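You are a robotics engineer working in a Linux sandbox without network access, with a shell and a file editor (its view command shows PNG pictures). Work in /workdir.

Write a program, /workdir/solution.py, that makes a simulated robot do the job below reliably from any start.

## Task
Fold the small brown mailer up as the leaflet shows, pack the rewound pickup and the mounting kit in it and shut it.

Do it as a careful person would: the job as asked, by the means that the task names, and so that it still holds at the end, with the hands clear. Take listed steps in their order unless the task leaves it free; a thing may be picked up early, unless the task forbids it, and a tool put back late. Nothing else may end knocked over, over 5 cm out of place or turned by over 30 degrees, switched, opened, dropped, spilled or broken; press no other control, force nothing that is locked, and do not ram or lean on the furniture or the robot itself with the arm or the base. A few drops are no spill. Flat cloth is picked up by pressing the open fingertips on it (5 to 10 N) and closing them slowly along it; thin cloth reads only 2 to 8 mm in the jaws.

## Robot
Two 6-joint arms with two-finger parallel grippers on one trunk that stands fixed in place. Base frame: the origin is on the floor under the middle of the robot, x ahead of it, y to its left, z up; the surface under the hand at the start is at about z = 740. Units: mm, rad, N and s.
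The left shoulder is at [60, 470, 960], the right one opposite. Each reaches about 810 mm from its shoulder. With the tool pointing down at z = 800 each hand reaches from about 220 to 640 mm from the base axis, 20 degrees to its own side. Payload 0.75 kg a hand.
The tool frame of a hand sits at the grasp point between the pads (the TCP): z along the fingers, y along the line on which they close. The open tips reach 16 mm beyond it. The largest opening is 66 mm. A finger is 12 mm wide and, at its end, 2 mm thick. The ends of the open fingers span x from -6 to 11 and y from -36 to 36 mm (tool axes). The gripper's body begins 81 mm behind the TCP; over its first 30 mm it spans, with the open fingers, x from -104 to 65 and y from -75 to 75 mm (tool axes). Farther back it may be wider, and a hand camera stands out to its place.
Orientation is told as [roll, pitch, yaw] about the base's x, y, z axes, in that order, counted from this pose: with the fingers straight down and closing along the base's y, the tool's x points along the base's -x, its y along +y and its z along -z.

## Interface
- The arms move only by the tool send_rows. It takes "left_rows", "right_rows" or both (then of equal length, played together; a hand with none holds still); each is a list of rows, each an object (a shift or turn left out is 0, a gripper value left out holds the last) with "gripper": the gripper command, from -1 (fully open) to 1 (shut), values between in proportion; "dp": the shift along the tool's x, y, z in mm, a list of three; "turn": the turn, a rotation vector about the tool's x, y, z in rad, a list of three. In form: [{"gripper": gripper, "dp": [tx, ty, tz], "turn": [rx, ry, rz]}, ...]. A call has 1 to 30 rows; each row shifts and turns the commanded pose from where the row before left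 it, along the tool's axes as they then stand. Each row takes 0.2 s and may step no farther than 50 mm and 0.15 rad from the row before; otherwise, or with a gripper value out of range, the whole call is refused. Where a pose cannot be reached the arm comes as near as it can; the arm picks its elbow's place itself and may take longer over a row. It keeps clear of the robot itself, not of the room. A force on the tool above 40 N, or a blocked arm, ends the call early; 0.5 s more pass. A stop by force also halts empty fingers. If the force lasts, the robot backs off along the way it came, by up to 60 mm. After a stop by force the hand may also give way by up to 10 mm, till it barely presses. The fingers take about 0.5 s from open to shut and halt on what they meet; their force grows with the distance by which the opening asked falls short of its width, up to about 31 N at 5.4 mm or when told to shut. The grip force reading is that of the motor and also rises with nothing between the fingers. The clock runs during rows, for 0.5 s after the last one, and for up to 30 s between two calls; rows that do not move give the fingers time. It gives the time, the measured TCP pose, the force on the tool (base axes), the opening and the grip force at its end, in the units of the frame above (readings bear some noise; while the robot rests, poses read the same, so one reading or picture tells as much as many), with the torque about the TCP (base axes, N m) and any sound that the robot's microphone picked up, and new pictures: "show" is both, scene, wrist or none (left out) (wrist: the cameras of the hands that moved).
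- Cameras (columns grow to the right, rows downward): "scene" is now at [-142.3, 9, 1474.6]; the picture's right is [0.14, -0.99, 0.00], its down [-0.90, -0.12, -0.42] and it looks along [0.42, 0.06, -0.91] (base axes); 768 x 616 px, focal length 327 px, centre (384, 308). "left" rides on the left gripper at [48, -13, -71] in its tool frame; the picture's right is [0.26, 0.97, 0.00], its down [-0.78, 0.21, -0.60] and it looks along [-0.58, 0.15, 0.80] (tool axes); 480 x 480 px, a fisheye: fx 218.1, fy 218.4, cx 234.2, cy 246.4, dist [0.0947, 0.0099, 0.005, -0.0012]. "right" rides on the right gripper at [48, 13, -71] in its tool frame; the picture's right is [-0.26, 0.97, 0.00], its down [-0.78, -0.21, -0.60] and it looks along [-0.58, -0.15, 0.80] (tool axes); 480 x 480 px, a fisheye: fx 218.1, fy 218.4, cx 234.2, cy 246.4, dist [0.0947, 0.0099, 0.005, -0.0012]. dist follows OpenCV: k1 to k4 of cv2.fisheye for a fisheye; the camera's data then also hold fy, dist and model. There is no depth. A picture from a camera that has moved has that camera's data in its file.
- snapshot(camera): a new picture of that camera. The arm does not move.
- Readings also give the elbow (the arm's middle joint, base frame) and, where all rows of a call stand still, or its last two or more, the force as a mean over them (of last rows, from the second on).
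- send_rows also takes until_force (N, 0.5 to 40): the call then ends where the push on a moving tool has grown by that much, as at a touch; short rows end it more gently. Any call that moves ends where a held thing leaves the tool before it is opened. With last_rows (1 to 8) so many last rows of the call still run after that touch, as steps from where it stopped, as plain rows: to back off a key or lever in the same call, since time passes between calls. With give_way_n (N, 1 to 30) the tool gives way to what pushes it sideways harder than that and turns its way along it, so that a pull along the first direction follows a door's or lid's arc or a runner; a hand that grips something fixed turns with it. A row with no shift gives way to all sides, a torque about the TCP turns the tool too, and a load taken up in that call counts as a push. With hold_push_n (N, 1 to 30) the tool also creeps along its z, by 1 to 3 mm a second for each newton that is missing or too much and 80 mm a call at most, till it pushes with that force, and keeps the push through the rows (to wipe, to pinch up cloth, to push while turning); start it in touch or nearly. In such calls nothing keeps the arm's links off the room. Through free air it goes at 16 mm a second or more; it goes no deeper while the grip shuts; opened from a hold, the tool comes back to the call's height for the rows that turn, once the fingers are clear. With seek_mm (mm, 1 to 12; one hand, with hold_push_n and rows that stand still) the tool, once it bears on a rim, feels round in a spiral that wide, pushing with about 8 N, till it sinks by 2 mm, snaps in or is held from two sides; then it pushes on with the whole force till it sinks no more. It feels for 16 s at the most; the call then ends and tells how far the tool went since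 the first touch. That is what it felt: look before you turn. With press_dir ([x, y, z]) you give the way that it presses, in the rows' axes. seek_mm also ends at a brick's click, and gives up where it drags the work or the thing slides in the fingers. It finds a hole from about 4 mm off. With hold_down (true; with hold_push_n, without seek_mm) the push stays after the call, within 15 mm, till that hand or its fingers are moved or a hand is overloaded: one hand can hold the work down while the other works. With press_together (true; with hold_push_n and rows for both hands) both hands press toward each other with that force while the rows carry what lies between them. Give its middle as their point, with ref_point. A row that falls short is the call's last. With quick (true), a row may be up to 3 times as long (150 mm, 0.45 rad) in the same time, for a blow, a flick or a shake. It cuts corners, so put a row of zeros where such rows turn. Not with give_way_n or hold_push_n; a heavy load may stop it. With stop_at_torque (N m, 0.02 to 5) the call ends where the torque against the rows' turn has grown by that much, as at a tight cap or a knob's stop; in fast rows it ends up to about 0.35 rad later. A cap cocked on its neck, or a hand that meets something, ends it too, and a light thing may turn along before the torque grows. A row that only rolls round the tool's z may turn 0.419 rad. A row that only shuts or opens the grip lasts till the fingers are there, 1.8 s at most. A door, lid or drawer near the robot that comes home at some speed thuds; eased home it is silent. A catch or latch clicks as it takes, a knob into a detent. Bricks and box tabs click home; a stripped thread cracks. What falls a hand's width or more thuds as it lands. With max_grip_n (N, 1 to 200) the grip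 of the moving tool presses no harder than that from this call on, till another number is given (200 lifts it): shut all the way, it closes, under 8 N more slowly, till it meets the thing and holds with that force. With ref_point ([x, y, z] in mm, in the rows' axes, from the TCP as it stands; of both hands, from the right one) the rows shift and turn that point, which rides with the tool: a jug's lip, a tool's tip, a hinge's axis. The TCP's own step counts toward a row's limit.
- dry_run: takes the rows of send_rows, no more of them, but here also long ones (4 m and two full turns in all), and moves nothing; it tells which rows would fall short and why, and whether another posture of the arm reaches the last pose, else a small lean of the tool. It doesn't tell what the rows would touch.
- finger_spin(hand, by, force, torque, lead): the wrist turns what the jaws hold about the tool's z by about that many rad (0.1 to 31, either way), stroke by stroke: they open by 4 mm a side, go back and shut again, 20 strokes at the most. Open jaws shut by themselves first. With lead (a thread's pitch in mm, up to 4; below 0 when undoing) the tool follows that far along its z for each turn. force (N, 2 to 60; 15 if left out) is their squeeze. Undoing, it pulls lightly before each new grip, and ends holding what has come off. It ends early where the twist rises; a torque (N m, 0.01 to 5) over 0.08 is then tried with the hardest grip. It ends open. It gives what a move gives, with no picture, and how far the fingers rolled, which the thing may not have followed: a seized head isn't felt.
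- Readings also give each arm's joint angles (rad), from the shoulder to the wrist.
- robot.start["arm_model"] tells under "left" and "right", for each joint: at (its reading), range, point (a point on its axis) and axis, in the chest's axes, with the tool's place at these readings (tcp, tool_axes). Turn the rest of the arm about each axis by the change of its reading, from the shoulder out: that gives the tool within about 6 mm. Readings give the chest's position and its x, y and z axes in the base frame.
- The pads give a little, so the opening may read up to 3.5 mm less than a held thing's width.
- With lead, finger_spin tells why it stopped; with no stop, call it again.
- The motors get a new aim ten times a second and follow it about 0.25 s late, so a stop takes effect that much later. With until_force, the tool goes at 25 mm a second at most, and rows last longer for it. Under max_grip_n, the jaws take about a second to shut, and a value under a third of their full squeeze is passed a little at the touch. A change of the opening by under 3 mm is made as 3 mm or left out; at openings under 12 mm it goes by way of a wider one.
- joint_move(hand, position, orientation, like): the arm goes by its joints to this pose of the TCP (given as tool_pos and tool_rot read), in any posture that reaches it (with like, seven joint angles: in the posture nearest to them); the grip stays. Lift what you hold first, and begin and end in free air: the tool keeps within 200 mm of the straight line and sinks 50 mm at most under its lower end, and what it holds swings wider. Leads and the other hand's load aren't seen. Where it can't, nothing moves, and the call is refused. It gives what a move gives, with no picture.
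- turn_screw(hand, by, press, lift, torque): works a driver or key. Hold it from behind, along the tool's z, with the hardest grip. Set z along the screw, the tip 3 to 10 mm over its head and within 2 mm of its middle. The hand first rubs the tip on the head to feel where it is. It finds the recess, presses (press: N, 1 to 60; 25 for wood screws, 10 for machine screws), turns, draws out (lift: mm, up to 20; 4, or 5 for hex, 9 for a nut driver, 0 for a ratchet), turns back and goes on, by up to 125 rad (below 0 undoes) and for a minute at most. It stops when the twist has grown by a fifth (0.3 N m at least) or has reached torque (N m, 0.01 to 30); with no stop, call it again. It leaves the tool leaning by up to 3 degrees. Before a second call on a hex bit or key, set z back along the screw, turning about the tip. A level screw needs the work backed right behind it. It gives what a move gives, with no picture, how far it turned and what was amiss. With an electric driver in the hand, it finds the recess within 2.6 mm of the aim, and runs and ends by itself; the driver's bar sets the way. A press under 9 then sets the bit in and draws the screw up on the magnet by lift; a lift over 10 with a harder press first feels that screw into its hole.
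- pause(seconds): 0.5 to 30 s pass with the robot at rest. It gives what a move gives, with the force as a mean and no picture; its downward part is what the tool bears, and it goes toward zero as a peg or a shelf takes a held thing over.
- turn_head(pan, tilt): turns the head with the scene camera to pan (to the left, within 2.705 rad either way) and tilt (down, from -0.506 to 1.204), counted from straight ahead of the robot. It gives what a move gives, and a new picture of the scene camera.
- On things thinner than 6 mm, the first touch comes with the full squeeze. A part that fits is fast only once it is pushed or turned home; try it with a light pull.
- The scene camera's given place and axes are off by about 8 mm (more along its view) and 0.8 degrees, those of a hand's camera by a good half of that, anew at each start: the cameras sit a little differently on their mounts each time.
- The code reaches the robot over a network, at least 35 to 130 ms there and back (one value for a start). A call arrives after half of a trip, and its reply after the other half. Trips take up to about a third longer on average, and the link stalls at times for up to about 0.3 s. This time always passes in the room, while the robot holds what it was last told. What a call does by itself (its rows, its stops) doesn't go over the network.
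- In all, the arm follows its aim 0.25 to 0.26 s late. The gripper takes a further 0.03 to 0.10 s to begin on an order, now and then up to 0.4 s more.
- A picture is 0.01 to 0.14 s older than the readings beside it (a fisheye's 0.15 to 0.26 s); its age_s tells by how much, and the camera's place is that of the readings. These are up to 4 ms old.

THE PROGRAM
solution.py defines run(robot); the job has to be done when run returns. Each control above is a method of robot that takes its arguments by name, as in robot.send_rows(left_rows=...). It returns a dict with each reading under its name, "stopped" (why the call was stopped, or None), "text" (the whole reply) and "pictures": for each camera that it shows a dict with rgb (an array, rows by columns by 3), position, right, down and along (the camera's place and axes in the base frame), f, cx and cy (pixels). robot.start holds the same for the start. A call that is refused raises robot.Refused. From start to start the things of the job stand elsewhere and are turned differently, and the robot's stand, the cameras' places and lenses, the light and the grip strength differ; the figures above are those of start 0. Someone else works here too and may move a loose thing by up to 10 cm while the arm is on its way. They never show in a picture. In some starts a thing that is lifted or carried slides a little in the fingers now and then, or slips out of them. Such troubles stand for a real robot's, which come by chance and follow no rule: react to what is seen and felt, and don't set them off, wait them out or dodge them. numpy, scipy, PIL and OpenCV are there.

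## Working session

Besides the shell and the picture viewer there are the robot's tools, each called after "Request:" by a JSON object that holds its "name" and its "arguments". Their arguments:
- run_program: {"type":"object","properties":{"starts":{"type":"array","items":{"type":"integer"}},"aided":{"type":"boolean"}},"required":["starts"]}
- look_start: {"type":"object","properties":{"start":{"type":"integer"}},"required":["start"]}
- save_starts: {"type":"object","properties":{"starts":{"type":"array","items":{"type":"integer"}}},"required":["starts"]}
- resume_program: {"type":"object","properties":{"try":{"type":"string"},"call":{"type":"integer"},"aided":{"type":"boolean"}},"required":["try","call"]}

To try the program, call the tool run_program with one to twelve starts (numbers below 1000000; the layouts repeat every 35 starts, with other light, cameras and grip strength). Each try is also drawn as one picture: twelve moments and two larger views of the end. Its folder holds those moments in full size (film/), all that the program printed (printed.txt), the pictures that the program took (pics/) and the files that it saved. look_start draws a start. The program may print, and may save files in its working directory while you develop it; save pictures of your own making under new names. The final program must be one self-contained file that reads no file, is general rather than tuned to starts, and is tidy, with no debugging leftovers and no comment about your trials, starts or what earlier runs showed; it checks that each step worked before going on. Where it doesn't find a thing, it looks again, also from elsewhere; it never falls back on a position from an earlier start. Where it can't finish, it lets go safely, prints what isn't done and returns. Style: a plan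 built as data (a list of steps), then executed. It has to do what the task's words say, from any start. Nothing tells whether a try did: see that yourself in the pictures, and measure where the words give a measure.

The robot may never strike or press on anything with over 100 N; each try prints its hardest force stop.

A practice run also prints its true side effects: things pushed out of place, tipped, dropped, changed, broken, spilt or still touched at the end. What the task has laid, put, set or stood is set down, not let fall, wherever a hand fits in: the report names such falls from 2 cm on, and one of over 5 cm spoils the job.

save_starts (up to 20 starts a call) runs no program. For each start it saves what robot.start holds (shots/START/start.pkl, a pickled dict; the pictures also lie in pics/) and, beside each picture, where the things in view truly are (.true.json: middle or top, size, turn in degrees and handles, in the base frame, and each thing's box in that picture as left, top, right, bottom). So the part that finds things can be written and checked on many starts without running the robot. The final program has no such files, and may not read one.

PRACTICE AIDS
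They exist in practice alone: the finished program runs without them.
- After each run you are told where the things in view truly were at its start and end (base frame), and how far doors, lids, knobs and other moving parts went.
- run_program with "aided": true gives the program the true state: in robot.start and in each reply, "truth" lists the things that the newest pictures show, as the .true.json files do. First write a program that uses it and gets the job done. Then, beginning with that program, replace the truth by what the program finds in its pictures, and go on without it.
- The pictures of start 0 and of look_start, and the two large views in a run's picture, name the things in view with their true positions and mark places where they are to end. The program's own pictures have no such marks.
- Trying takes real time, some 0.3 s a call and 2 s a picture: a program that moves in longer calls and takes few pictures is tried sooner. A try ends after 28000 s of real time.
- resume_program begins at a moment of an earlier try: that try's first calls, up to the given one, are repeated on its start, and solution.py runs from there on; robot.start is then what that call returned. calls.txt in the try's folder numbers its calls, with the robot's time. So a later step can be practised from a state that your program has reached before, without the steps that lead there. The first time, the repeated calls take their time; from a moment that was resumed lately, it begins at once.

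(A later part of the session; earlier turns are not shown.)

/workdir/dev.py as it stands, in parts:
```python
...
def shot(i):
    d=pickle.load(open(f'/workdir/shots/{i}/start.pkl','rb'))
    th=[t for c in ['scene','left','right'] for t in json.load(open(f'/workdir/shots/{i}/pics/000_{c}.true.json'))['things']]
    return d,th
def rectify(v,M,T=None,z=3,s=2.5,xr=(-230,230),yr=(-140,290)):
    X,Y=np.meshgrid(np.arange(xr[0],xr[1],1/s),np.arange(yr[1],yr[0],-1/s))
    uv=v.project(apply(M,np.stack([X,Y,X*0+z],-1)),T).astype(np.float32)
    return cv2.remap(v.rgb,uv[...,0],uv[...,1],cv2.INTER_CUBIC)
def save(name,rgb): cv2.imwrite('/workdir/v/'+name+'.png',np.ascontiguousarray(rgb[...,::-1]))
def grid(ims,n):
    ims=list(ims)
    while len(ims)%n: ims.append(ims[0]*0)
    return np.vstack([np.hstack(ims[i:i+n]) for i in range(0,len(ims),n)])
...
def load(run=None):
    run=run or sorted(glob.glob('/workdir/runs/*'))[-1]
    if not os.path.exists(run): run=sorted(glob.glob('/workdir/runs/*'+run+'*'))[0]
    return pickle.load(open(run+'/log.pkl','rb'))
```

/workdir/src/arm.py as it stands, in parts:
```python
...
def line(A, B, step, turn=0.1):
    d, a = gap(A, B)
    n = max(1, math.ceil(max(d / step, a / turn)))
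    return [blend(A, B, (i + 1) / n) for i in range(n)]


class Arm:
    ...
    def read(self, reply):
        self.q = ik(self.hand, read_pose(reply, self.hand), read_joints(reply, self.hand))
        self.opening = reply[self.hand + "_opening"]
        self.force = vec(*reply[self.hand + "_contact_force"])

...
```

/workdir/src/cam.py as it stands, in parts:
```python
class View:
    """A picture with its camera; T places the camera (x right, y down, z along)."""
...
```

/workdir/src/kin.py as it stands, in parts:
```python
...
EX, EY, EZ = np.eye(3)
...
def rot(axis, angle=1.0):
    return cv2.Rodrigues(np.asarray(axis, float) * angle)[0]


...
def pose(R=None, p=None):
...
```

```bash
cd /workdir && cat src/arm.py src/devrig.py src/e6.py mk dev.py
```

```text
LAG = vec(0.003, 0.0095, 0.0075, 0.002, 0.0035, 0.002)
LAG_BY_LOAD = vec(0.0, 0.00125, 0.0, 0.0, 0.0, 0.0)
SAG = vec(0.0, 0.0029, 0.002, 0.0, 0.007, 0.0)
STIFF = vec(200.0, 200.0, 160.0, 40.0, 40.0, 20.0)
TIP = vec(0.0, 0.0, 16.0)


def weight_torque(hand, q):
    T, axes, points = chain(hand, q)
    links = ((0.8, (points[1] + points[2]) / 2, 2), (0.9, (points[2] + points[3]) / 2, 3),
             (0.9, points[3] + T[:3, 2] * 90, 5))
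    torque = np.zeros(6)
    for mass, at, n in links:
        lever = at - points[:n]
        torque[:n] += mass * 9.81e-3 * (axes[:n, 1] * lever[:, 0] - axes[:n, 0] * lever[:, 1])
    return torque


def aim(z, x):
    """Axes of a tool that points along z, with its x as near to x as can be."""
    z = unit(z)
    x = unit(np.asarray(x, float) - z * np.dot(x, z))
    return np.column_stack([x, np.cross(z, x), z])


def at(R, point, tip=TIP):
    return pose(R, np.asarray(point, float) - R @ tip)


def blend(A, B, t):
    w = rotvec(A[:3, :3].T @ B[:3, :3])
    return pose(A[:3, :3] @ rot(w, t), A[:3, 3] + (B[:3, 3] - A[:3, 3]) * t)


def gap(A, B):
    return np.linalg.norm(A[:3, 3] - B[:3, 3]), np.linalg.norm(rotvec(A[:3, :3].T @ B[:3, :3]))


def line(A, B, step, turn=0.1):
    d, a = gap(A, B)
    n = max(1, math.ceil(max(d / step, a / turn)))
    return [blend(A, B, (i + 1) / n) for i in range(n)]


class Arm:
    """One arm: what its readings truly mean, and which commands bring it where it is wanted."""

    def __init__(self, hand, start):
        self.hand = hand
        self.offset = np.zeros(6)
        self.flex = np.zeros(6)
        self.shift = np.zeros(3)
        self.read(start)
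        self.command = read_pose(start, hand)
        self.sag = SAG.copy()
        self.goal = self.now()
        self.grip = -1.0

    def read(self, reply):
        self.q = ik(self.hand, read_pose(reply, self.hand), read_joints(reply, self.hand))
        self.opening = reply[self.hand + "_opening"]
        self.force = vec(*reply[self.hand + "_contact_force"])

    def true_pose(self, q):
        T = fk(self.hand, q + self.offset + self.flex * weight_torque(self.hand, q))
        T[:3, 3] += self.shift
        return T

    def now(self):
        return self.true_pose(self.q)

    def joints(self, T):
        q = ik(self.hand, pose(T[:3, :3], T[:3, 3] - self.shift)) - self.offset
        q = q - self.flex * weight_torque(self.hand, q)
        q[5] = wrap(q[5])
        return q

    def lag(self, q):
        return LAG + LAG_BY_LOAD * np.abs(weight_torque(self.hand, q))

    def strain(self):
        """How far each joint lies short of its command, the weight's part aside."""
        return wrap(ik(self.hand, self.command) - self.q) + self.sag * weight_torque(self.hand, self.q)

    def commands(self, path, push=None, lead=1.0):
        """Commanded poses along a path: each joint is led by its friction, and by a wanted push."""
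        before, out = self.q, []
        side = np.clip(self.strain() / self.lag(self.q), -1, 1)
        for T in path:
            q = self.joints(T)
            side = np.clip(side + (q - before) / (LAG * 0.15), -1, 1)
            c = q + self.lag(q) * side * lead - self.sag * weight_torque(self.hand, q)
            if push is not None:
                c += jacobian(self.hand, q)[:3].T @ push * 1e-3 / STIFF
            out.append(fk(self.hand, np.clip(c, LOW + 0.005, HIGH - 0.005)))
            before = q
        return out


class Rig:
    def __init__(self, robot):
        self.robot = robot
        self.reply = robot.start
        self.arms = {hand: Arm(hand, robot.start) for hand in SIDE}
        self.heard = ""

    def take(self, reply):
        self.reply = reply
        for arm in self.arms.values():
            arm.read(reply)

    def sync(self, hand, T=None):
        """A move by the joints, after which the commanded pose is known."""
        arm = self.arms[hand]
        q = arm.q if T is None else arm.joints(T)
        C = fk(hand, q)
        R = C[:3, :3] @ np.diag([-1.0, 1.0, -1.0])
        angles = [math.atan2(R[2, 1], R[2, 2]), -math.asin(R[2, 0]), math.atan2(R[1, 0], R[0, 0])]
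        like = np.insert(q * np.where([1, 0, 0, 1, 0, 1], -SIDE[hand], 1), 2, 0.0)
        arm.command, arm.goal = C, arm.true_pose(q)
        self.take(self.robot.joint_move(hand=hand, position=C[:3, 3].tolist(), orientation=angles,
                                        like=like.tolist()))

    def play(self, commands, grips=None, rest=0, **options):
        """Sends each hand through its commanded poses, together."""
        grips = grips or {}
        hands = list(dict.fromkeys([*commands, *grips]))
        count = max([len(c) for c in commands.values()] + [1])
        poses = {h: [self.arms[h].command] for h in hands}
        for i in range(count):
            ends = {h: commands[h][min(i, len(commands[h]) - 1)] if h in commands else poses[h][-1] for h in hands}
            parts = max(len(line(poses[h][-1], ends[h], 49.0, 0.147)) for h in hands)
            for h in hands:
                poses[h] += [blend(poses[h][-1], ends[h], (k + 1) / parts) for k in range(parts)]
        for h in hands:
            poses[h] += [poses[h][-1]] * rest
        for first in range(0, len(poses[hands[0]]) - 1, 30):
            rows = {}
            for h in hands:
                part = poses[h][first:first + 31]
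                steps = [inv(A) @ B for A, B in zip(part, part[1:])]
                rows[h + "_rows"] = [{"dp": D[:3, 3].tolist(), "turn": rotvec(D[:3, :3]).tolist()} for D in steps]
                if h in grips:
                    self.arms[h].grip = rows[h + "_rows"][0]["gripper"] = float(grips[h])
                self.arms[h].command = part[-1]
            self.take(self.robot.send_rows(**rows, **options))
            if self.reply["stopped"]:
                for arm in self.arms.values():
                    if arm.hand in hands or "measured" in self.reply["stopped"]:
                        arm.command, arm.goal = read_pose(self.reply, arm.hand), arm.now()
                return False
        return True

    def follow(self, hand, poses, step=12.0, push=None, grip=None, lead=1.0, **options):
        """Straight lines through true tool poses."""
        arm = self.arms[hand]
        path, A = [], arm.goal
        for B in poses:
            path += line(A, B, step)
            A = B
        arm.goal = A
        return self.play({hand: arm.commands(path, push, lead)}, None if grip is None else {hand: grip}, **options)

    def travel(self, hand, T, grip=None):
        """Through free air, joint by joint."""
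        arm = self.arms[hand]
        a, b = arm.q, arm.joints(T)
        n = max(len(line(arm.now(), T, 42.0, 0.135)), math.ceil(abs(b[5] - a[5]) / 0.135))
        path = [arm.true_pose(a + (b - a) * (i + 1) / n) for i in range(n)]
        arm.goal = T
        return self.play({hand: arm.commands(path)}, None if grip is None else {hand: grip})

    def relax(self, hand, push=None):
        """Commands the place where the arm stands, so that it presses with the given push only."""
        arm = self.arms[hand]
        arm.goal = arm.now()
        return self.play({hand: arm.commands([arm.goal], push, lead=0.0)})

    def settle(self, hand, within=1.2, tries=3):
        """Takes out what is left between the tool and its goal."""
        arm = self.arms[hand]
        for _ in range(tries):
            if np.linalg.norm(apply(arm.now(), TIP) - apply(arm.goal, TIP)) < within:
                return True
            miss = arm.joints(arm.goal) - arm.q
            strain, lag = arm.strain(), arm.lag(arm.q)
            turning = (miss * strain < 0.3 * lag * np.abs(miss)) & (np.abs(miss) > 0.0015)
            step = miss + np.where(turning, np.sign(miss) * lag * 0.9 - strain, 0)
            self.play({hand: [fk(hand, ik(hand, arm.command) + step)]})
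        return False


def jaws(opening):
    return 1.0 - opening / 33.0


import pickle, base64
CAL7 = {'left': ([0.96, -0.34, -1.33, -2.85, -6.03, 5.51], [0, -0.01, .38, 1.0, -1.42, 0], [-13.05, -2.36, -1.88]),
        'right': ([-0.13, -1.85, 1.13, -1.99, -1.3, 1.97], [0, .09, .18, -.43, -.47, 0], [-3.08, 6.7, -3.44])}


class DevRig(Rig):
    def __init__(self, robot):
        Rig.__init__(self, robot)
        self.log, self.tag, self.truth, self.calls, self.step, self.memo = [], '', {}, 0, 0, {}
        self.out = open('out.txt', 'w')
        self.see(robot.start)
        if STATE and robot.start.get('time', 1) > 0:
            arms, self.truth, self.calls, self.step, self.memo = pickle.loads(base64.b64decode(STATE))
            for h in SIDE:
                self.arms[h].__dict__.update(arms[h])

    def state(self):
        return pickle.dumps(({h: a.__dict__ for h, a in self.arms.items()}, self.truth, self.calls, self.step, self.memo))

    def say(self, *a):
        print(*a, file=self.out, flush=True)

    def cal7(self):
        for h, (o, f, s) in CAL7.items():
            a = self.arms[h]
            a.offset, a.flex, a.shift = vec(*o) * .01, vec(*f) * .01, vec(*s)
            a.goal = a.now()

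    def see(self, r):
        for t in r.get('truth') or []:
            self.truth[t['name'].replace('small brown mailer', '').strip()] = dict(t, call=self.calls)

    def take(self, reply):
        Rig.take(self, reply)
        self.calls += 1
        self.see(reply)
        d = {k: v for k, v in reply.items() if k != 'pictures'}
        d.update(tag=self.tag, n=self.calls, cmd={h: a.command.copy() for h, a in self.arms.items()},
                 goal={h: a.goal.copy() for h, a in self.arms.items()}, now={h: a.now() for h, a in self.arms.items()})
        self.log.append(d)
        extra = [l[:150] for l in reply['text'].split('\n') if not l.startswith(('left', 'right', 'chest', 'head', 'truth', 'time'))]
        if reply['stopped'] or extra:
            self.say('   !!', (reply['stopped'] or '')[:90], extra)

    def snap(self, *cams):
        for c in cams:
            r = self.robot.snapshot(camera=c)
            self.calls += 1
            self.see(r)
            self.log.append(dict(tag=self.tag, n=self.calls, pics=r['pictures'], truth=r.get('truth'), q={h: a.q.copy() for h, a in self.arms.items()}, now={h: a.now() for h, a in self.arms.items()}))

    def M(self):
        t = self.truth['']
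        return pose(rot(EZ, math.radians(t['yaw'])), [t['centre'][0], t['centre'][1], 740])

    def rep(self, tag, hand, M, finger=0):
        a = self.arms[hand]
        f = lambda T: apply(inv(M) @ T, TIP + EY * finger * a.opening / 2)
        ang = {''.join(w[0] for w in n.split()) if ' ' in n else n: t['now'] for n, t in self.truth.items() if abs(t.get('now', 0)) > 2.5 and t['call'] == self.calls}
        b = self.truth['']
        I = lambda v: ' '.join('%.0f' % x for x in v)
        self.say('%3d %-8s %s at %s err %s F %s op %.0f |' % (self.calls, tag, hand[0], I(f(a.now())), I(f(a.now()) - f(a.goal)), I(M[:3, :3].T @ a.force), a.opening), ' '.join('%s=%.0f' % kv for kv in sorted(ang.items())), '|', I(b['centre'][:2]), '%.0f' % b['yaw'], b.get('tilt') or '')

    def save(self):
        pickle.dump(self.log, open('log.pkl', 'wb'))

    def steps(self, steps):
        while self.step < len(steps):
            f, *args = steps[self.step]
            self.tag = '%d %s' % (self.step, f.__name__)
            self.say('--', self.tag, args, 'from call', self.calls, 't', self.reply.get('time'))
            f(self, *args)
            self.step += 1
            self.log.append(dict(call=self.calls, state=self.state(), tag=self.tag))


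def tool(M, toward, tilt, x):
    d = M[:3, :3] @ unit(vec(*toward, 0))
    return aim(d * math.sin(math.radians(tilt)) - EZ * math.cos(math.radians(tilt)), M[:3, :3] @ vec(*x, 0))


def run(robot):
    G = DevRig(robot)
    try:
        G.steps(STEPS)
    finally:
        G.save()


rad = math.radians
cs = lambda t: (math.cos(rad(t)), math.sin(rad(t)))


def begin(G):
    G.cal7()
    M = G.M()
    G.sync('left', at(tool(M, (1, 0), 0, (0, 1)), apply(M, (0, 20, 90))))
    G.sync('right', at(aim(vec(.2, .5, -.8), vec(.4, .9, 0)), (300, -80, 900)))


def drag(G, x, y, yaw, push=8):
    W = pose(rot(EZ, rad(yaw)), (x, y, 740))
    for _ in range(2):
        M = G.M()
        if gap(M, W)[0] < 8 and gap(M, W)[1] < .04:
            break
        T = lambda M, z: at(tool(M, (1, 0), 0, (0, 1)), apply(M, (0, 20, z)))
        G.travel('left', T(M, 20), grip=-1)
        G.follow('left', [T(M, 0)], step=5)
        G.follow('left', [T(W, 1)], step=10, push=-EZ * push); G.rep('drag', 'left', W)
        G.follow('left', [T(W, 90)], step=25)
        G.snap('scene')


def hold(G, X, Y, toward=(-1, .4), tilt=37):
    M = G.M()
    R = tool(M, toward, tilt, toward)
    a = G.arms['right']
    if a.now()[2, 3] < 790:
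        G.follow('right', [pose(None, EZ * 25) @ a.now()], step=12)
    G.travel('right', at(R, apply(M, (X, Y, 25))), grip=jaws(24))
    G.follow('right', [at(R, apply(M, (X, Y, 2)))], step=6)
    G.relax('right', -EZ * 22); G.rep('hold', 'right', M)


def scoop(G, p, d, L, high, x):
    M = G.M()
    a = G.arms['left']
    R = tool(M, d, 4, x)
    D = M[:3, :3] @ vec(*d, 0)
    f = -np.sign(R[:, 1] @ D)
    tip = TIP + EY * f * 33
    E = apply(M, (*p, 0)) - D * 5
    G.play({}, {'left': -1}, rest=1, max_grip_n=200)
    G.travel('left', at(R, E + EZ * 40, tip))
    G.follow('left', [at(R, E + EZ * 12, tip)], step=15)
    G.follow('left', [at(R, E - EZ * 2, tip)], step=4)
    G.relax('left', -EZ * 4); G.rep('down', 'left', M, f)
    G.play({}, {'left': 1}, rest=2, max_grip_n=3); G.rep('closed', 'left', M, f)
    A = a.goal
    for h in (2, 5, 10, high):
        G.follow('left', [pose(None, EZ * h + D * (L - math.sqrt(L * L - h * h))) @ A], step=3)
    G.rep('lift', 'left', M, f)
    G.play({}, {'left': -1}, rest=1, max_grip_n=200)
    G.follow('left', [pose(None, EZ * 20 - D * 12) @ a.goal]); G.rep('open', 'left', M, f)


def back_arc(M, t, r, x=-45):
    return at(tool(M, (1, 0), 37, (1, 0)), apply(M, (x, 51.5 + r * cs(t)[0], 4 + r * cs(t)[1])))


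def plough(G):
    M = G.M()
    P = lambda *p: at(tool(M, (1, 0), 37, (1, 0)), apply(M, p))
    rep = lambda t: G.rep(t, 'left', M)
    G.travel('left', P(-140, 168, 45), grip=1)
    G.follow('left', [P(-135, 168, 7)]); rep('beside')
    G.snap('left')
    G.follow('left', [P(-115, 168, 7), P(-98, 168, 14)], step=6); rep('under')
    G.follow('left', [P(-88, 164, 35)], step=6); rep('under')
    G.snap('left')
    G.follow('left', [P(-60, 150, 45)], step=8); rep('under')
    G.follow('left', [back_arc(M, 40, 90), back_arc(M, 55, 60), back_arc(M, 70, 48)], step=10); rep('70')
    G.snap('scene')
    G.follow('left', [back_arc(M, 85, 45), back_arc(M, 100, 45)], step=10); rep('100')
    G.snap('scene')
    G.follow('left', [back_arc(M, t, 45) for t in np.linspace(100, 20, 6)], step=10, rest=3); rep('back')


def over(G, last, to, back):
    M = G.M()
    G.follow('left', [back_arc(M, t, 45, -30) for t in np.linspace(last, to, 9)], step=10); G.rep('arc', 'left', M)
    G.snap('scene')
    G.follow('left', [back_arc(M, t, 45, -30) for t in np.linspace(to, back, 8)], step=10, rest=4); G.rep('back', 'left', M)
    G.snap('scene')


STEPS = [(begin,), (drag, 345, 190, -90), (hold, 60, 0), (scoop, (-120.3, 170), (1, 0), 48, 38, (0, 1)), (plough,),
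         (hold, 150, 0), (over, 20, 140, 35), (over, 35, 174, 45)]
#!/usr/bin/env python3
"""mk [-r RUN CALL] files... : builds solution.py; -r embeds the rig's state at that call for resume_program"""
import sys, pickle, glob, base64, py_compile
a = sys.argv[1:]; state = None
if a[0] == '-r':
    L = pickle.load(open(sorted(glob.glob('/workdir/runs/*' + a[1] + '*'))[0] + '/log.pkl', 'rb'))
    state = [d for d in L if d.get('call') == int(a[2])][-1]['state']; a = a[3:]
s = ''.join(open('/workdir/src/' + f).read() for f in a)
if any('dev' in f for f in a):
    s += '\nSTATE = %r\n' % (base64.b64encode(state) if state else None)
open('/workdir/solution.py', 'w').write(s); py_compile.compile('/workdir/solution.py', doraise=True)
import pickle, json, glob, os
exec(open('/workdir/src/kin.py').read()); exec(open('/workdir/src/cam.py').read())
np.set_printoptions(precision=2,suppress=True,linewidth=200)
MID={'':(0,0),'back wall':(0,81),'front wall':(0,-80.8),'left back ear':(-102.4,79.5),'left front ear':(-102.4,-79.5),'right back ear':(102.4,79.5),'right front ear':(102.4,-79.5),
'left inner wall':(-177.7,0),'right inner wall':(177.7,0),'left outer wall':(-113,0),'right outer wall':(113,0),'left wall top':(-145.7,0),'right wall top':(145.7,0),'lid':(0,160.4),'left lid wing':(-93.3,160.8),'right lid wing':(93.3,160.8),'tuck flap':(0,236)}
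def flat_truth(things):
    A=[];B=[]
    for t in things:
        n=t['name']
        if n.startswith('small brown mailer') and n[19:] in MID: A.append(MID[n[19:]]);B.append(t['centre'][:2])
    A=np.array(A,float);B=np.array(B,float);a=A-A.mean(0);b=B-B.mean(0)
    th=math.atan2((a[:,0]*b[:,1]-a[:,1]*b[:,0]).sum(),(a*b).sum())
    R=rot(EZ,th); return pose(R,np.r_[B.mean(0)-R[:2,:2]@A.mean(0),740])
def shot(i):
    d=pickle.load(open(f'/workdir/shots/{i}/start.pkl','rb'))
    th=[t for c in ['scene','left','right'] for t in json.load(open(f'/workdir/shots/{i}/pics/000_{c}.true.json'))['things']]
    return d,th
def rectify(v,M,T=None,z=3,s=2.5,xr=(-230,230),yr=(-140,290)):
    X,Y=np.meshgrid(np.arange(xr[0],xr[1],1/s),np.arange(yr[1],yr[0],-1/s))
    uv=v.project(apply(M,np.stack([X,Y,X*0+z],-1)),T).astype(np.float32)
    return cv2.remap(v.rgb,uv[...,0],uv[...,1],cv2.INTER_CUBIC)
def save(name,rgb): cv2.imwrite('/workdir/v/'+name+'.png',np.ascontiguousarray(rgb[...,::-1]))
def grid(ims,n):
    ims=list(ims)
    while len(ims)%n: ims.append(ims[0]*0)
    return np.vstack([np.hstack(ims[i:i+n]) for i in range(0,len(ims),n)])
exec(open('/workdir/src/model.py').read())
exec(open('/workdir/src/arm.py').read())
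def load(run=None):
    run=run or sorted(glob.glob('/workdir/runs/*'))[-1]
    if not os.path.exists(run): run=sorted(glob.glob('/workdir/runs/*'+run+'*'))[0]
    return pickle.load(open(run+'/log.pkl','rb'))
```

View /workdir/start0/pics/000_scene.png

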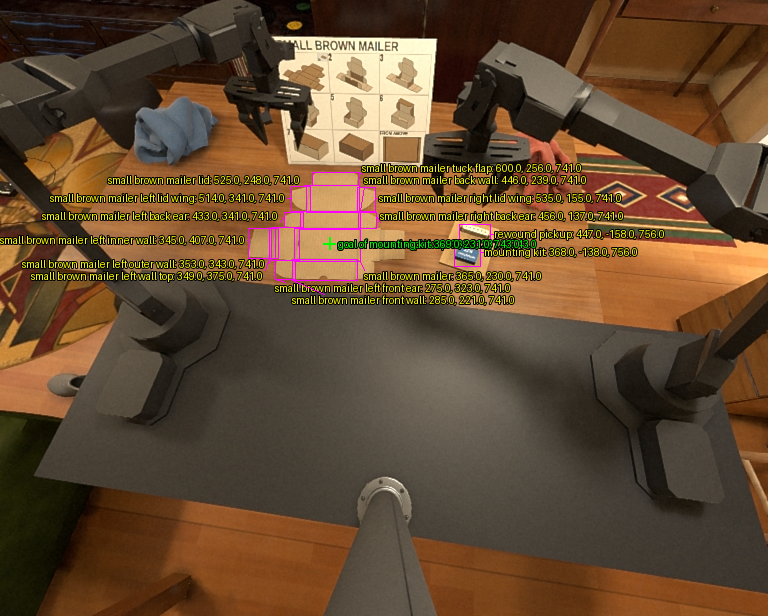

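```bash
cd /workdir && ls v | head -80; cat runs/014_start7/out.txt; cat runs/012_start7/out.txt | head -80
```

```text
a.png
all0.png
all1.png
all2.png
b.png
-- 0 begin [] from call 0 t 0.0
-- 1 drag [345, 190, -90] from call 2 t 5.1
  5 drag     l at 4 16 2 err 4 -4 1 F 12 5 4 op 66 |  | 338 172 -92 
 10 drag     l at 2 17 2 err 2 -3 1 F 11 7 2 op 66 |  | 342 186 -91 
-- 2 hold [60, 0] from call 12 t 16.9
 15 hold     r at 62 -2 2 err 4 -2 -0 F -22 10 21 op 24 |  | 340 184 -91 
-- 3 scoop [(-120.3, 170), (1, 0), 48, 38, (0, 1)] from call 15 t 21.1
 20 down     l at -124 170 -0 err 0 -0 -0 F 2 6 3 op 66 |  | 339 183 -91 
 21 closed   l at -115 172 1 err -6 2 -1 F -2 2 2 op 34 |  | 340 182 -92 
 25 lift     l at -74 172 42 err 0 2 2 F 3 9 -6 op 3 | llw=7 | 341 181 -93 
 27 open     l at -117 171 58 err 1 1 -0 F 7 15 -5 op 66 | llw=7 | 341 181 -93 
-- 4 plough [] from call 27 t 42.4
 30 beside   l at -136 169 7 err -1 1 0 F -2 -10 5 op 0 | llw=7 | 341 180 -93 
 32 under    l at -100 169 14 err -2 1 -0 F -2 1 -7 op 0 | llw=6 | 341 180 -93 
 33 under    l at -88 165 34 err -0 1 -1 F 1 15 -8 op 0 | llw=6 | 341 180 -93 
 35 under    l at -61 150 45 err -1 0 -0 F 1 15 -6 op 0 | llw=6 | 341 180 -93 
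 36 70       l at -45 68 50 err -0 -0 1 F 2 12 -6 op 0 | llw=6 | 341 180 -93 
 38 100      l at -46 44 48 err -1 -0 -0 F 3 11 -6 op 0 | llw=6 | 341 180 -93 
 40 back     l at -46 94 19 err -1 0 -0 F -2 -9 6 op 0 | llw=6 | 341 180 -93 
-- 5 hold [150, 0] from call 40 t 69.6
 44 hold     r at 151 -0 3 err 1 -1 -0 F -12 11 11 op 24 | llw=6 | 341 180 -93 
-- 6 over [20, 140, 35] from call 44 t 74.8
 45 arc      l at -31 16 31 err -1 -1 -1 F 0 3 5 op 0 |  | 341 179 -94 
 47 back     l at -30 89 29 err -0 1 -1 F -2 -7 5 op 0 | llw=6 | 341 179 -94 
-- 7 over [35, 174, 45] from call 48 t 83.5
 49 arc      l at -32 6 8 err -2 -1 -1 F -0 4 4 op 0 |  | 341 178 -94 
 51 back     l at -31 84 35 err -1 1 -1 F -2 -11 4 op 0 | llw=6 | 341 178 -94 
  5   7.3 hold         r goal [57.6 41.4  7.4] now [58.6 41.2  7. ] F [-15.   8.  12.] op 0.0 {} [304.0, 70.0, 741.0] -88.0 0
--- -126 78 4 3 4
 10  17.9 closed       l goal [-1.184e+02  7.770e+01 -1.000e-01] now [-124.1   78.9   -0.8] F [-2.  0.  4.] op 43.6 {} [304.0, 69.0, 741.0] -88.0 0
 11  18.9 lift         l goal [-118.2   77.7    3.9] now [-123.3   79.     1.5] F [-3.  1. -9.] op 43.6 {'lbe': 3.4} [304.0, 69.0, 742.0] -88.0 0
 12  20.6 lift         l goal [-115.7   77.7   10. ] now [-122.3   79.8    8.6] F [-6.  1. -7.] op 40.3 {'lbe': 12.1} [304.0, 69.0, 741.0] -89.0 0
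 13  22.8 lift         l goal [-105.6   77.7   30. ] now [-110.9   81.2   30.5] F [-7. -2. -5.] op 40.3 {'lbe': 42.0} [305.0, 69.0, 741.0] -89.0 0
 14  25.4 open         l goal [-118.4   77.8   29.1] now [-127.4   83.2   29.9] F [3. 4. 0.] op 65.9 {'lbe': 17.6} [306.0, 69.0, 741.0] -90.0 0
 15  27.9 under        l goal [-120.   78.    5.] now [-121.1   78.4    4.7] F [-6. -8.  5.] op 65.9 {'lbe': 17.6} [305.0, 69.0, 741.0] -90.0 0
 16  29.7 arc 45       l goal [-105.4   78.    27.5] now [-106.6   79.1   26.2] F [ -1.  -1. -10.] op 65.9 {'lbe': 43.0} [305.0, 69.0, 742.0] -90.0 0
 17  31.3 back         l goal [-115.2   78.     9.5] now [-115.4   78.6    8.3] F [2. 2. 5.] op 65.9 {'lbe': 20.3} [305.0, 68.0, 741.0] -90.0 0
 18  39.8 wait         l goal [-115.2   78.     9.5] now [-116.5   77.3    6.1] F [-0. -1.  3.] op 65.9 {'lbe': 20.3} [305.0, 68.0, 741.0] -90.0 0
 19  41.6 arc 70       l goal [-92.3  78.   35.9] now [-94.9  79.2  34. ] F [-3. -2. -6.] op 65.9 {'lbe': 59.8} [305.0, 68.0, 741.0] -90.0 0
 20  43.2 back         l goal [-115.2   78.     9.5] now [-115.7   77.9    9.4] F [2. 2. 4.] op 65.9 {'lbe': 27.6} [305.0, 68.0, 741.0] -90.0 0
 21  51.9 wait         l goal [-115.2   78.     9.5] now [-117.4   77.     7.4] F [-0. -1.  4.] op 65.9 {'lbe': 27.6} [305.0, 68.0, 741.0] -90.0 0
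 22  54.7 arc 90       l goal [-80.  78.  38.] now [-80.8  79.4  37.9] F [-8. -8.  3.] op 65.9 {'lbe': 81.2} [305.0, 68.0, 741.0] -90.0 0
 23  57.1 back         l goal [-115.2   78.     9.5] now [-116.2   77.6    9.4] F [2. 2. 5.] op 65.9 {'lbe': 39.1} [305.0, 68.0, 741.0] -90.0 0
 24  65.7 wait         l goal [-115.2   78.     9.5] now [-117.4   76.7    7.5] F [ 0. -1.  5.] op 65.9 {'lbe': 39.1} [305.0, 68.0, 741.0] -90.0 0
 25  68.4 arc 110      l goal [-67.6  78.   35.9] now [-68.5  79.5  35.9] F [-9. -8.  4.] op 65.9 {'lbe': 100.2} [305.0, 68.0, 741.0] -90.0 0
 26  71.0 back         l goal [-111.1   78.    20. ] now [-112.6   76.2   19.6] F [1. 2. 5.] op 65.9 {'lbe': 50.0} [305.0, 68.0, 741.0] -90.0 0
 27  79.6 wait         l goal [-111.1   78.    20. ] now [-114.    75.7   17.9] F [ 1. -1.  4.] op 65.9 {'lbe': 50.0} [305.0, 68.0, 741.0] -90.0 0
 28  82.3 arc 130      l goal [-56.8  78.   29.6] now [-58.1  79.6  30.3] F [-9. -7.  5.] op 65.9 {'lbe': 118.9} [305.0, 68.0, 741.0] -90.0 0
 29  84.7 back         l goal [-103.1   78.    29.6] now [-104.3   77.6   29. ] F [ 5.  7. -2.] op 65.9 {'lbe': 59.7} [305.0, 68.0, 741.0] -90.0 0
 30  93.3 wait         l goal [-103.1   78.    29.6] now [-105.3   77.8   29.1] F [ 3.  3. -2.] op 65.9 {'lbe': 59.7} [305.0, 67.0, 741.0] -90.0 0
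 33  94.4 away         l goal [-141.   78.   50.] now [-140.8   76.8   49.1] F [ 7. 10. -7.] op 65.9 {'lbe': 59.7} [305.0, 67.0, 741.0] -90.0 0
--- -205.7 0 4 3 4
 38 105.5 closed       l goal [-199.6   -1.5    0.5] now [-204.4   -2.7   -0.3] F [-3.  2.  6.] op 42.5 {'lbe': 59.7} [305.0, 67.0, 741.0] -90.0 0
 39 106.4 lift         l goal [-199.5   -1.5    4.5] now [-204.2   -3.1    2.3] F [ -5.  -0. -10.] op 42.5 {'low': 1.3, 'lbe': 59.7} [305.0, 67.0, 741.0] -90.0 0
 40 107.6 lift         l goal [-199.2   -1.5   10.5] now [-203.9   -3.3    7.9] F [ -6.  -0. -10.] op 42.5 {'liw': 1.5, 'lwt': 1.8, 'low': 2.4, 'lbe': 59.7} [305.0, 67.0, 741.0] -90.0 0
 41 110.5 lift         l goal [-190.9   -1.5   45.5] now [-194.7   -2.7   43.1] F [-6. -2. -8.] op 42.1 {'liw': 11.2, 'lwt': 11.9, 'low': 10.0, 'lbe': 59.7} [306.0, 67.0, 742.0] -90.0 0
 42 112.6 open         l goal [-202.7   -1.5   44.7] now [-207.6   -2.6   43.3] F [-1.  2.  0.] op 65.9 {'low': 0.6, 'lbe': 59.7} [306.0, 67.0, 741.0] -90.0 0
 43 115.3 under        l goal [-199.7   -0.     5. ] now [-203.2    0.9    3.5] F [-12.  -9.  10.] op 65.9 {'lbe': 59.7} [306.0, 67.0, 741.0] -90.0 0
   !! stopped in row 4 (left hand): the force on the tool passed its limit at 51 N (the readings are from after the stop); the commanded pose is now the measured one []
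 44 116.5 arc 45       l goal [-198.3    4.2    3. ] now [-198.3    4.2    3. ] F [-15.  -2.  15.] op 65.9 {'lbe': 59.6} [309.0, 62.0, 742.0] -90.0 0
 45 119.7 back         l goal [-131.9    0.    12.4] now [-135.6   -0.7   16.3] F [2. 2. 4.] op 65.9 {'lbe': 59.6} [310.0, 63.0, 741.0] -90.0 0
 46 128.3 wait         l goal [-131.9    0.    12.4] now [-136.9   -1.5   14.6] F [-1. -1.  4.] op 65.9 {'lbe': 59.6} [310.0, 63.0, 741.0] -90.0 0
 47 131.2 arc 70       l goal [-100.1   -0.    49. ] now [-101.4    1.    55.5] F [-5. -4. -2.] op 65.9 {'lbe': 59.6} [310.0, 63.0, 741.0] -90.0 0
 48 133.6 back         l goal [-131.9    0.    12.4] now [-134.7   -0.7   16.4] F [2. 1. 5.] op 65.9 {'lbe': 59.6} [310.0, 63.0, 741.0] -90.0 0
 49 142.2 wait         l goal [-131.9    0.    12.4] now [-136.9   -1.2   15. ] F [-1. -3.  4.] op 65.9 {'lbe': 59.6} [310.0, 63.0, 741.0] -90.0 0
 50 144.9 arc 100      l goal [-74.3  -0.   51.3] now [-77.8   0.6  55.9] F [-8. -6.  3.] op 65.9 {'lbe': 59.6} [310.0, 63.0, 741.0] -90.0 0
 51 147.3 back         l goal [-129.9   -0.    19.1] now [-134.4   -0.8   23.3] F [1. 2. 6.] op 65.9 {'lbe': 59.6} [310.0, 63.0, 741.0] -90.0 0
 52 155.9 wait         l goal [-129.9   -0.    19.1] now [-136.1   -1.1   22. ] F [ 0. -0.  5.] op 65.9 {'lbe': 59.6} [310.0, 63.0, 741.0] -90.0 0
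 55 157.4 away         l goal [-220.7    0.    50. ] now [-222.9   -1.2   53.2] F [ 5.  8. -8.] op 65.9 {} [310.0, 63.0, 741.0] -90.0 0
```

```bash
cd /workdir && python3 -c "
import json
t=json.load(open('shots/7/pics/000_scene.true.json'))
for x in t['things']: print(x)
print([k for k in t])
"
```

```text
{'name': 'small brown mailer', 'centre': [302.0, 68.0, 741.0], 'size': [166.0, 103.0, 3.0], 'yaw': -88.0, 'tilt': 0, 'foot_top_z': [740.0, 743.0], 'box': [328, 273, 389, 308]}
{'name': 'rewound pickup', 'centre': [410.0, -174.0, 756.0], 'size': [84.0, 22.0, 17.0], 'yaw': 130.0, 'tilt': 0, 'foot_top_z': [748.0, 765.0], 'box': [430, 245, 452, 265]}
{'name': 'small brown mailer inside', 'top': [306.0, 68.0, 743.0], 'size': [122.0, 76.0], 'yaw': -88.0}
{'name': 'mounting kit', 'centre': [347.0, -226.0, 756.0], 'size': [56.0, 40.0, 16.0], 'yaw': 130.0, 'tilt': 0, 'foot_top_z': [748.0, 764.0], 'box': [449, 260, 474, 283]}
{'name': 'small brown mailer back wall', 'centre': [383.0, 71.0, 741.0], 'moves': 'turns', 'axis': [0.04, -1.0, 0.0], 'pivot': [354.0, 70.0, 741.0], 'now': -0.0, 'shut_open': [90.0, 0.0], 'box': [329, 256, 386, 276]}
{'name': 'small brown mailer left back ear', 'centre': [378.0, 173.0, 741.0], 'handles': [[374.0, 190.0, 741.0]], 'moves': 'turns', 'axis': [1.0, 0.04, 0.0], 'pivot': [381.0, 151.0, 741.0], 'now': 0.0, 'shut_open': [90.0, 0.0], 'box': [313, 260, 330, 276]}
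{'name': 'small brown mailer left outer wall', 'centre': [298.0, 181.0, 741.0], 'moves': 'turns', 'axis': [1.0, 0.04, 0.0], 'pivot': [299.0, 151.0, 741.0], 'now': -0.0, 'shut_open': [90.0, 0.0], 'box': [305, 276, 328, 310]}
{'name': 'small brown mailer front wall', 'centre': [222.0, 65.0, 741.0], 'moves': 'turns', 'axis': [-0.04, 1.0, 0.0], 'pivot': [251.0, 66.0, 741.0], 'now': 0.0, 'shut_open': [90.0, 0.0], 'box': [328, 305, 388, 317]}
{'name': 'small brown mailer left wall top', 'centre': [297.0, 214.0, 741.0], 'moves': 'turns', 'axis': [1.0, 0.04, 0.0], 'pivot': [297.0, 210.0, 741.0], 'now': -0.0, 'shut_open': [90.0, 0.0], 'box': [303, 278, 308, 309]}
{'name': 'small brown mailer left front ear', 'centre': [219.0, 168.0, 741.0], 'handles': [[222.0, 185.0, 741.0]], 'moves': 'turns', 'axis': [1.0, 0.04, 0.0], 'pivot': [218.0, 145.0, 741.0], 'now': -0.0, 'shut_open': [90.0, 0.0], 'box': [311, 309, 329, 317]}
{'name': 'small brown mailer lid', 'centre': [463.0, 74.0, 741.0], 'moves': 'turns', 'axis': [0.04, -1.0, 0.0], 'pivot': [413.0, 72.0, 741.0], 'now': -0.0, 'shut_open': [90.0, 0.0], 'box': [332, 230, 381, 259]}
{'name': 'small brown mailer right back ear', 'centre': [385.0, -31.0, 741.0], 'handles': [[382.0, -48.0, 741.0]], 'moves': 'turns', 'axis': [-1.0, -0.04, 0.0], 'pivot': [387.0, -9.0, 741.0], 'now': 0.0, 'shut_open': [90.0, 0.0], 'box': [384, 257, 401, 272]}
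{'name': 'small brown mailer left lid wing', 'centre': [459.0, 167.0, 741.0], 'handles': [[469.0, 188.0, 741.0]], 'moves': 'turns', 'axis': [1.0, 0.04, 0.0], 'pivot': [458.0, 146.0, 741.0], 'now': 0.0, 'shut_open': [90.0, 0.0], 'box': [316, 235, 333, 259]}
{'name': 'small brown mailer left inner wall', 'centre': [296.0, 246.0, 741.0], 'handles': [[295.0, 267.0, 741.0]], 'moves': 'turns', 'axis': [1.0, 0.04, 0.0], 'pivot': [297.0, 217.0, 741.0], 'now': -0.0, 'shut_open': [90.0, 0.0], 'box': [282, 278, 305, 309]}
{'name': 'small brown mailer right outer wall', 'centre': [306.0, -45.0, 741.0], 'moves': 'turns', 'axis': [-1.0, -0.04, 0.0], 'pivot': [305.0, -15.0, 741.0], 'now': -0.0, 'shut_open': [90.0, 0.0], 'box': [386, 271, 411, 305]}
{'name': 'small brown mailer right front ear', 'centre': [226.0, -37.0, 741.0], 'handles': [[231.0, -54.0, 741.0]], 'moves': 'turns', 'axis': [-1.0, -0.04, 0.0], 'pivot': [223.0, -15.0, 741.0], 'now': -0.0, 'shut_open': [90.0, 0.0], 'box': [388, 305, 406, 315]}
['time_s', 'things']
```

```bash
cd /workdir && ls runs/*/pics | head -60; python3 - <<'E'
exec(open('dev.py').read())
d,th=shot(0)
im=d['pictures']['scene']['rgb'][30:175,275:445]
save('a',cv2.resize(im,None,fx=6,fy=6,interpolation=cv2.INTER_CUBIC))
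E
```

```text
runs/003_start7/pics:
000_left.json
000_left.png
000_right.json
000_right.png
000_scene.json
000_scene.png
045_left.json
045_left.png
046_scene.json
046_scene.png
047_left.json
047_left.png
047_right.json
047_right.png
047_scene.json
047_scene.png
048_left.json
048_left.png
048_scene.json
048_scene.png

runs/004_start15/pics:
000_left.json
000_left.png
000_right.json
000_right.png
000_scene.json
000_scene.png
003_left.json
003_left.png
007_left.json
007_left.png
010_left.json
010_left.png
013_left.json
013_left.png
016_left.json
016_left.png
019_left.json
019_left.png
022_left.json
022_left.png
025_left.json
025_left.png
028_left.json
028_left.png
031_left.json
031_left.png
034_left.json
034_left.png
037_left.json
037_left.png
040_left.json
040_left.png
044_left.json
044_left.png
046_left.json
046_left.png
050_left.json
```

View /workdir/v/a.png

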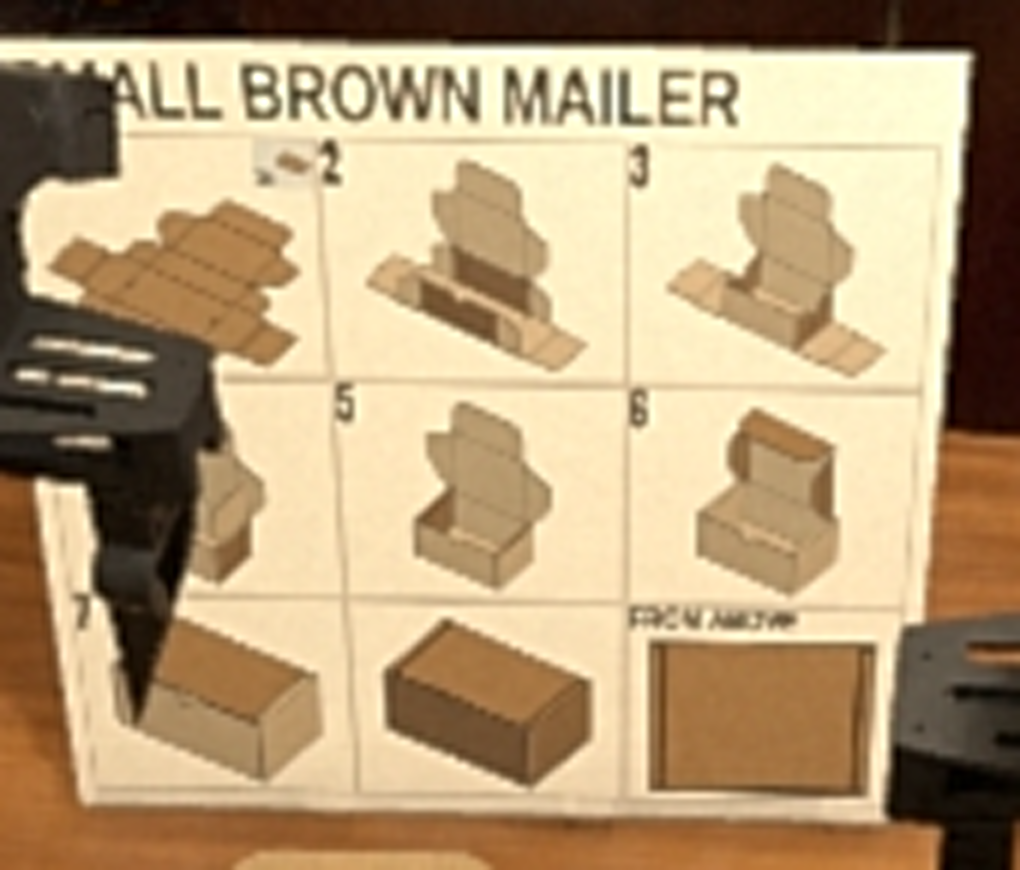

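```bash
cd /workdir && python3 - <<'E'
exec(open('dev.py').read())
ims=[]
for i in range(35):
    d,th=shot(i)
    v=View(d['pictures']['scene'])
    M=pose(rot(EZ,-math.pi/2),(0,0,740))
    im=rectify(v,M,z=0,s=0.27,xr=(-750,600),yr=(150,900)).copy()
    for x in range(200,900,200): cv2.line(im,(0,int((900-x)*.27)),(8,int((900-x)*.27)),(255,255,255),1)
    for y in range(-600,750,200): cv2.line(im,(int((750-y)*.27),195),(int((750-y)*.27),203),(255,255,255) if y else (255,0,0),1)
    cv2.putText(im,str(i),(12,16),0,.6,(0,255,0),2)
    ims.append(im)
save('a',grid(ims,5))
print(ims[0].shape)
E
```

```text
(203, 365, 3)
```

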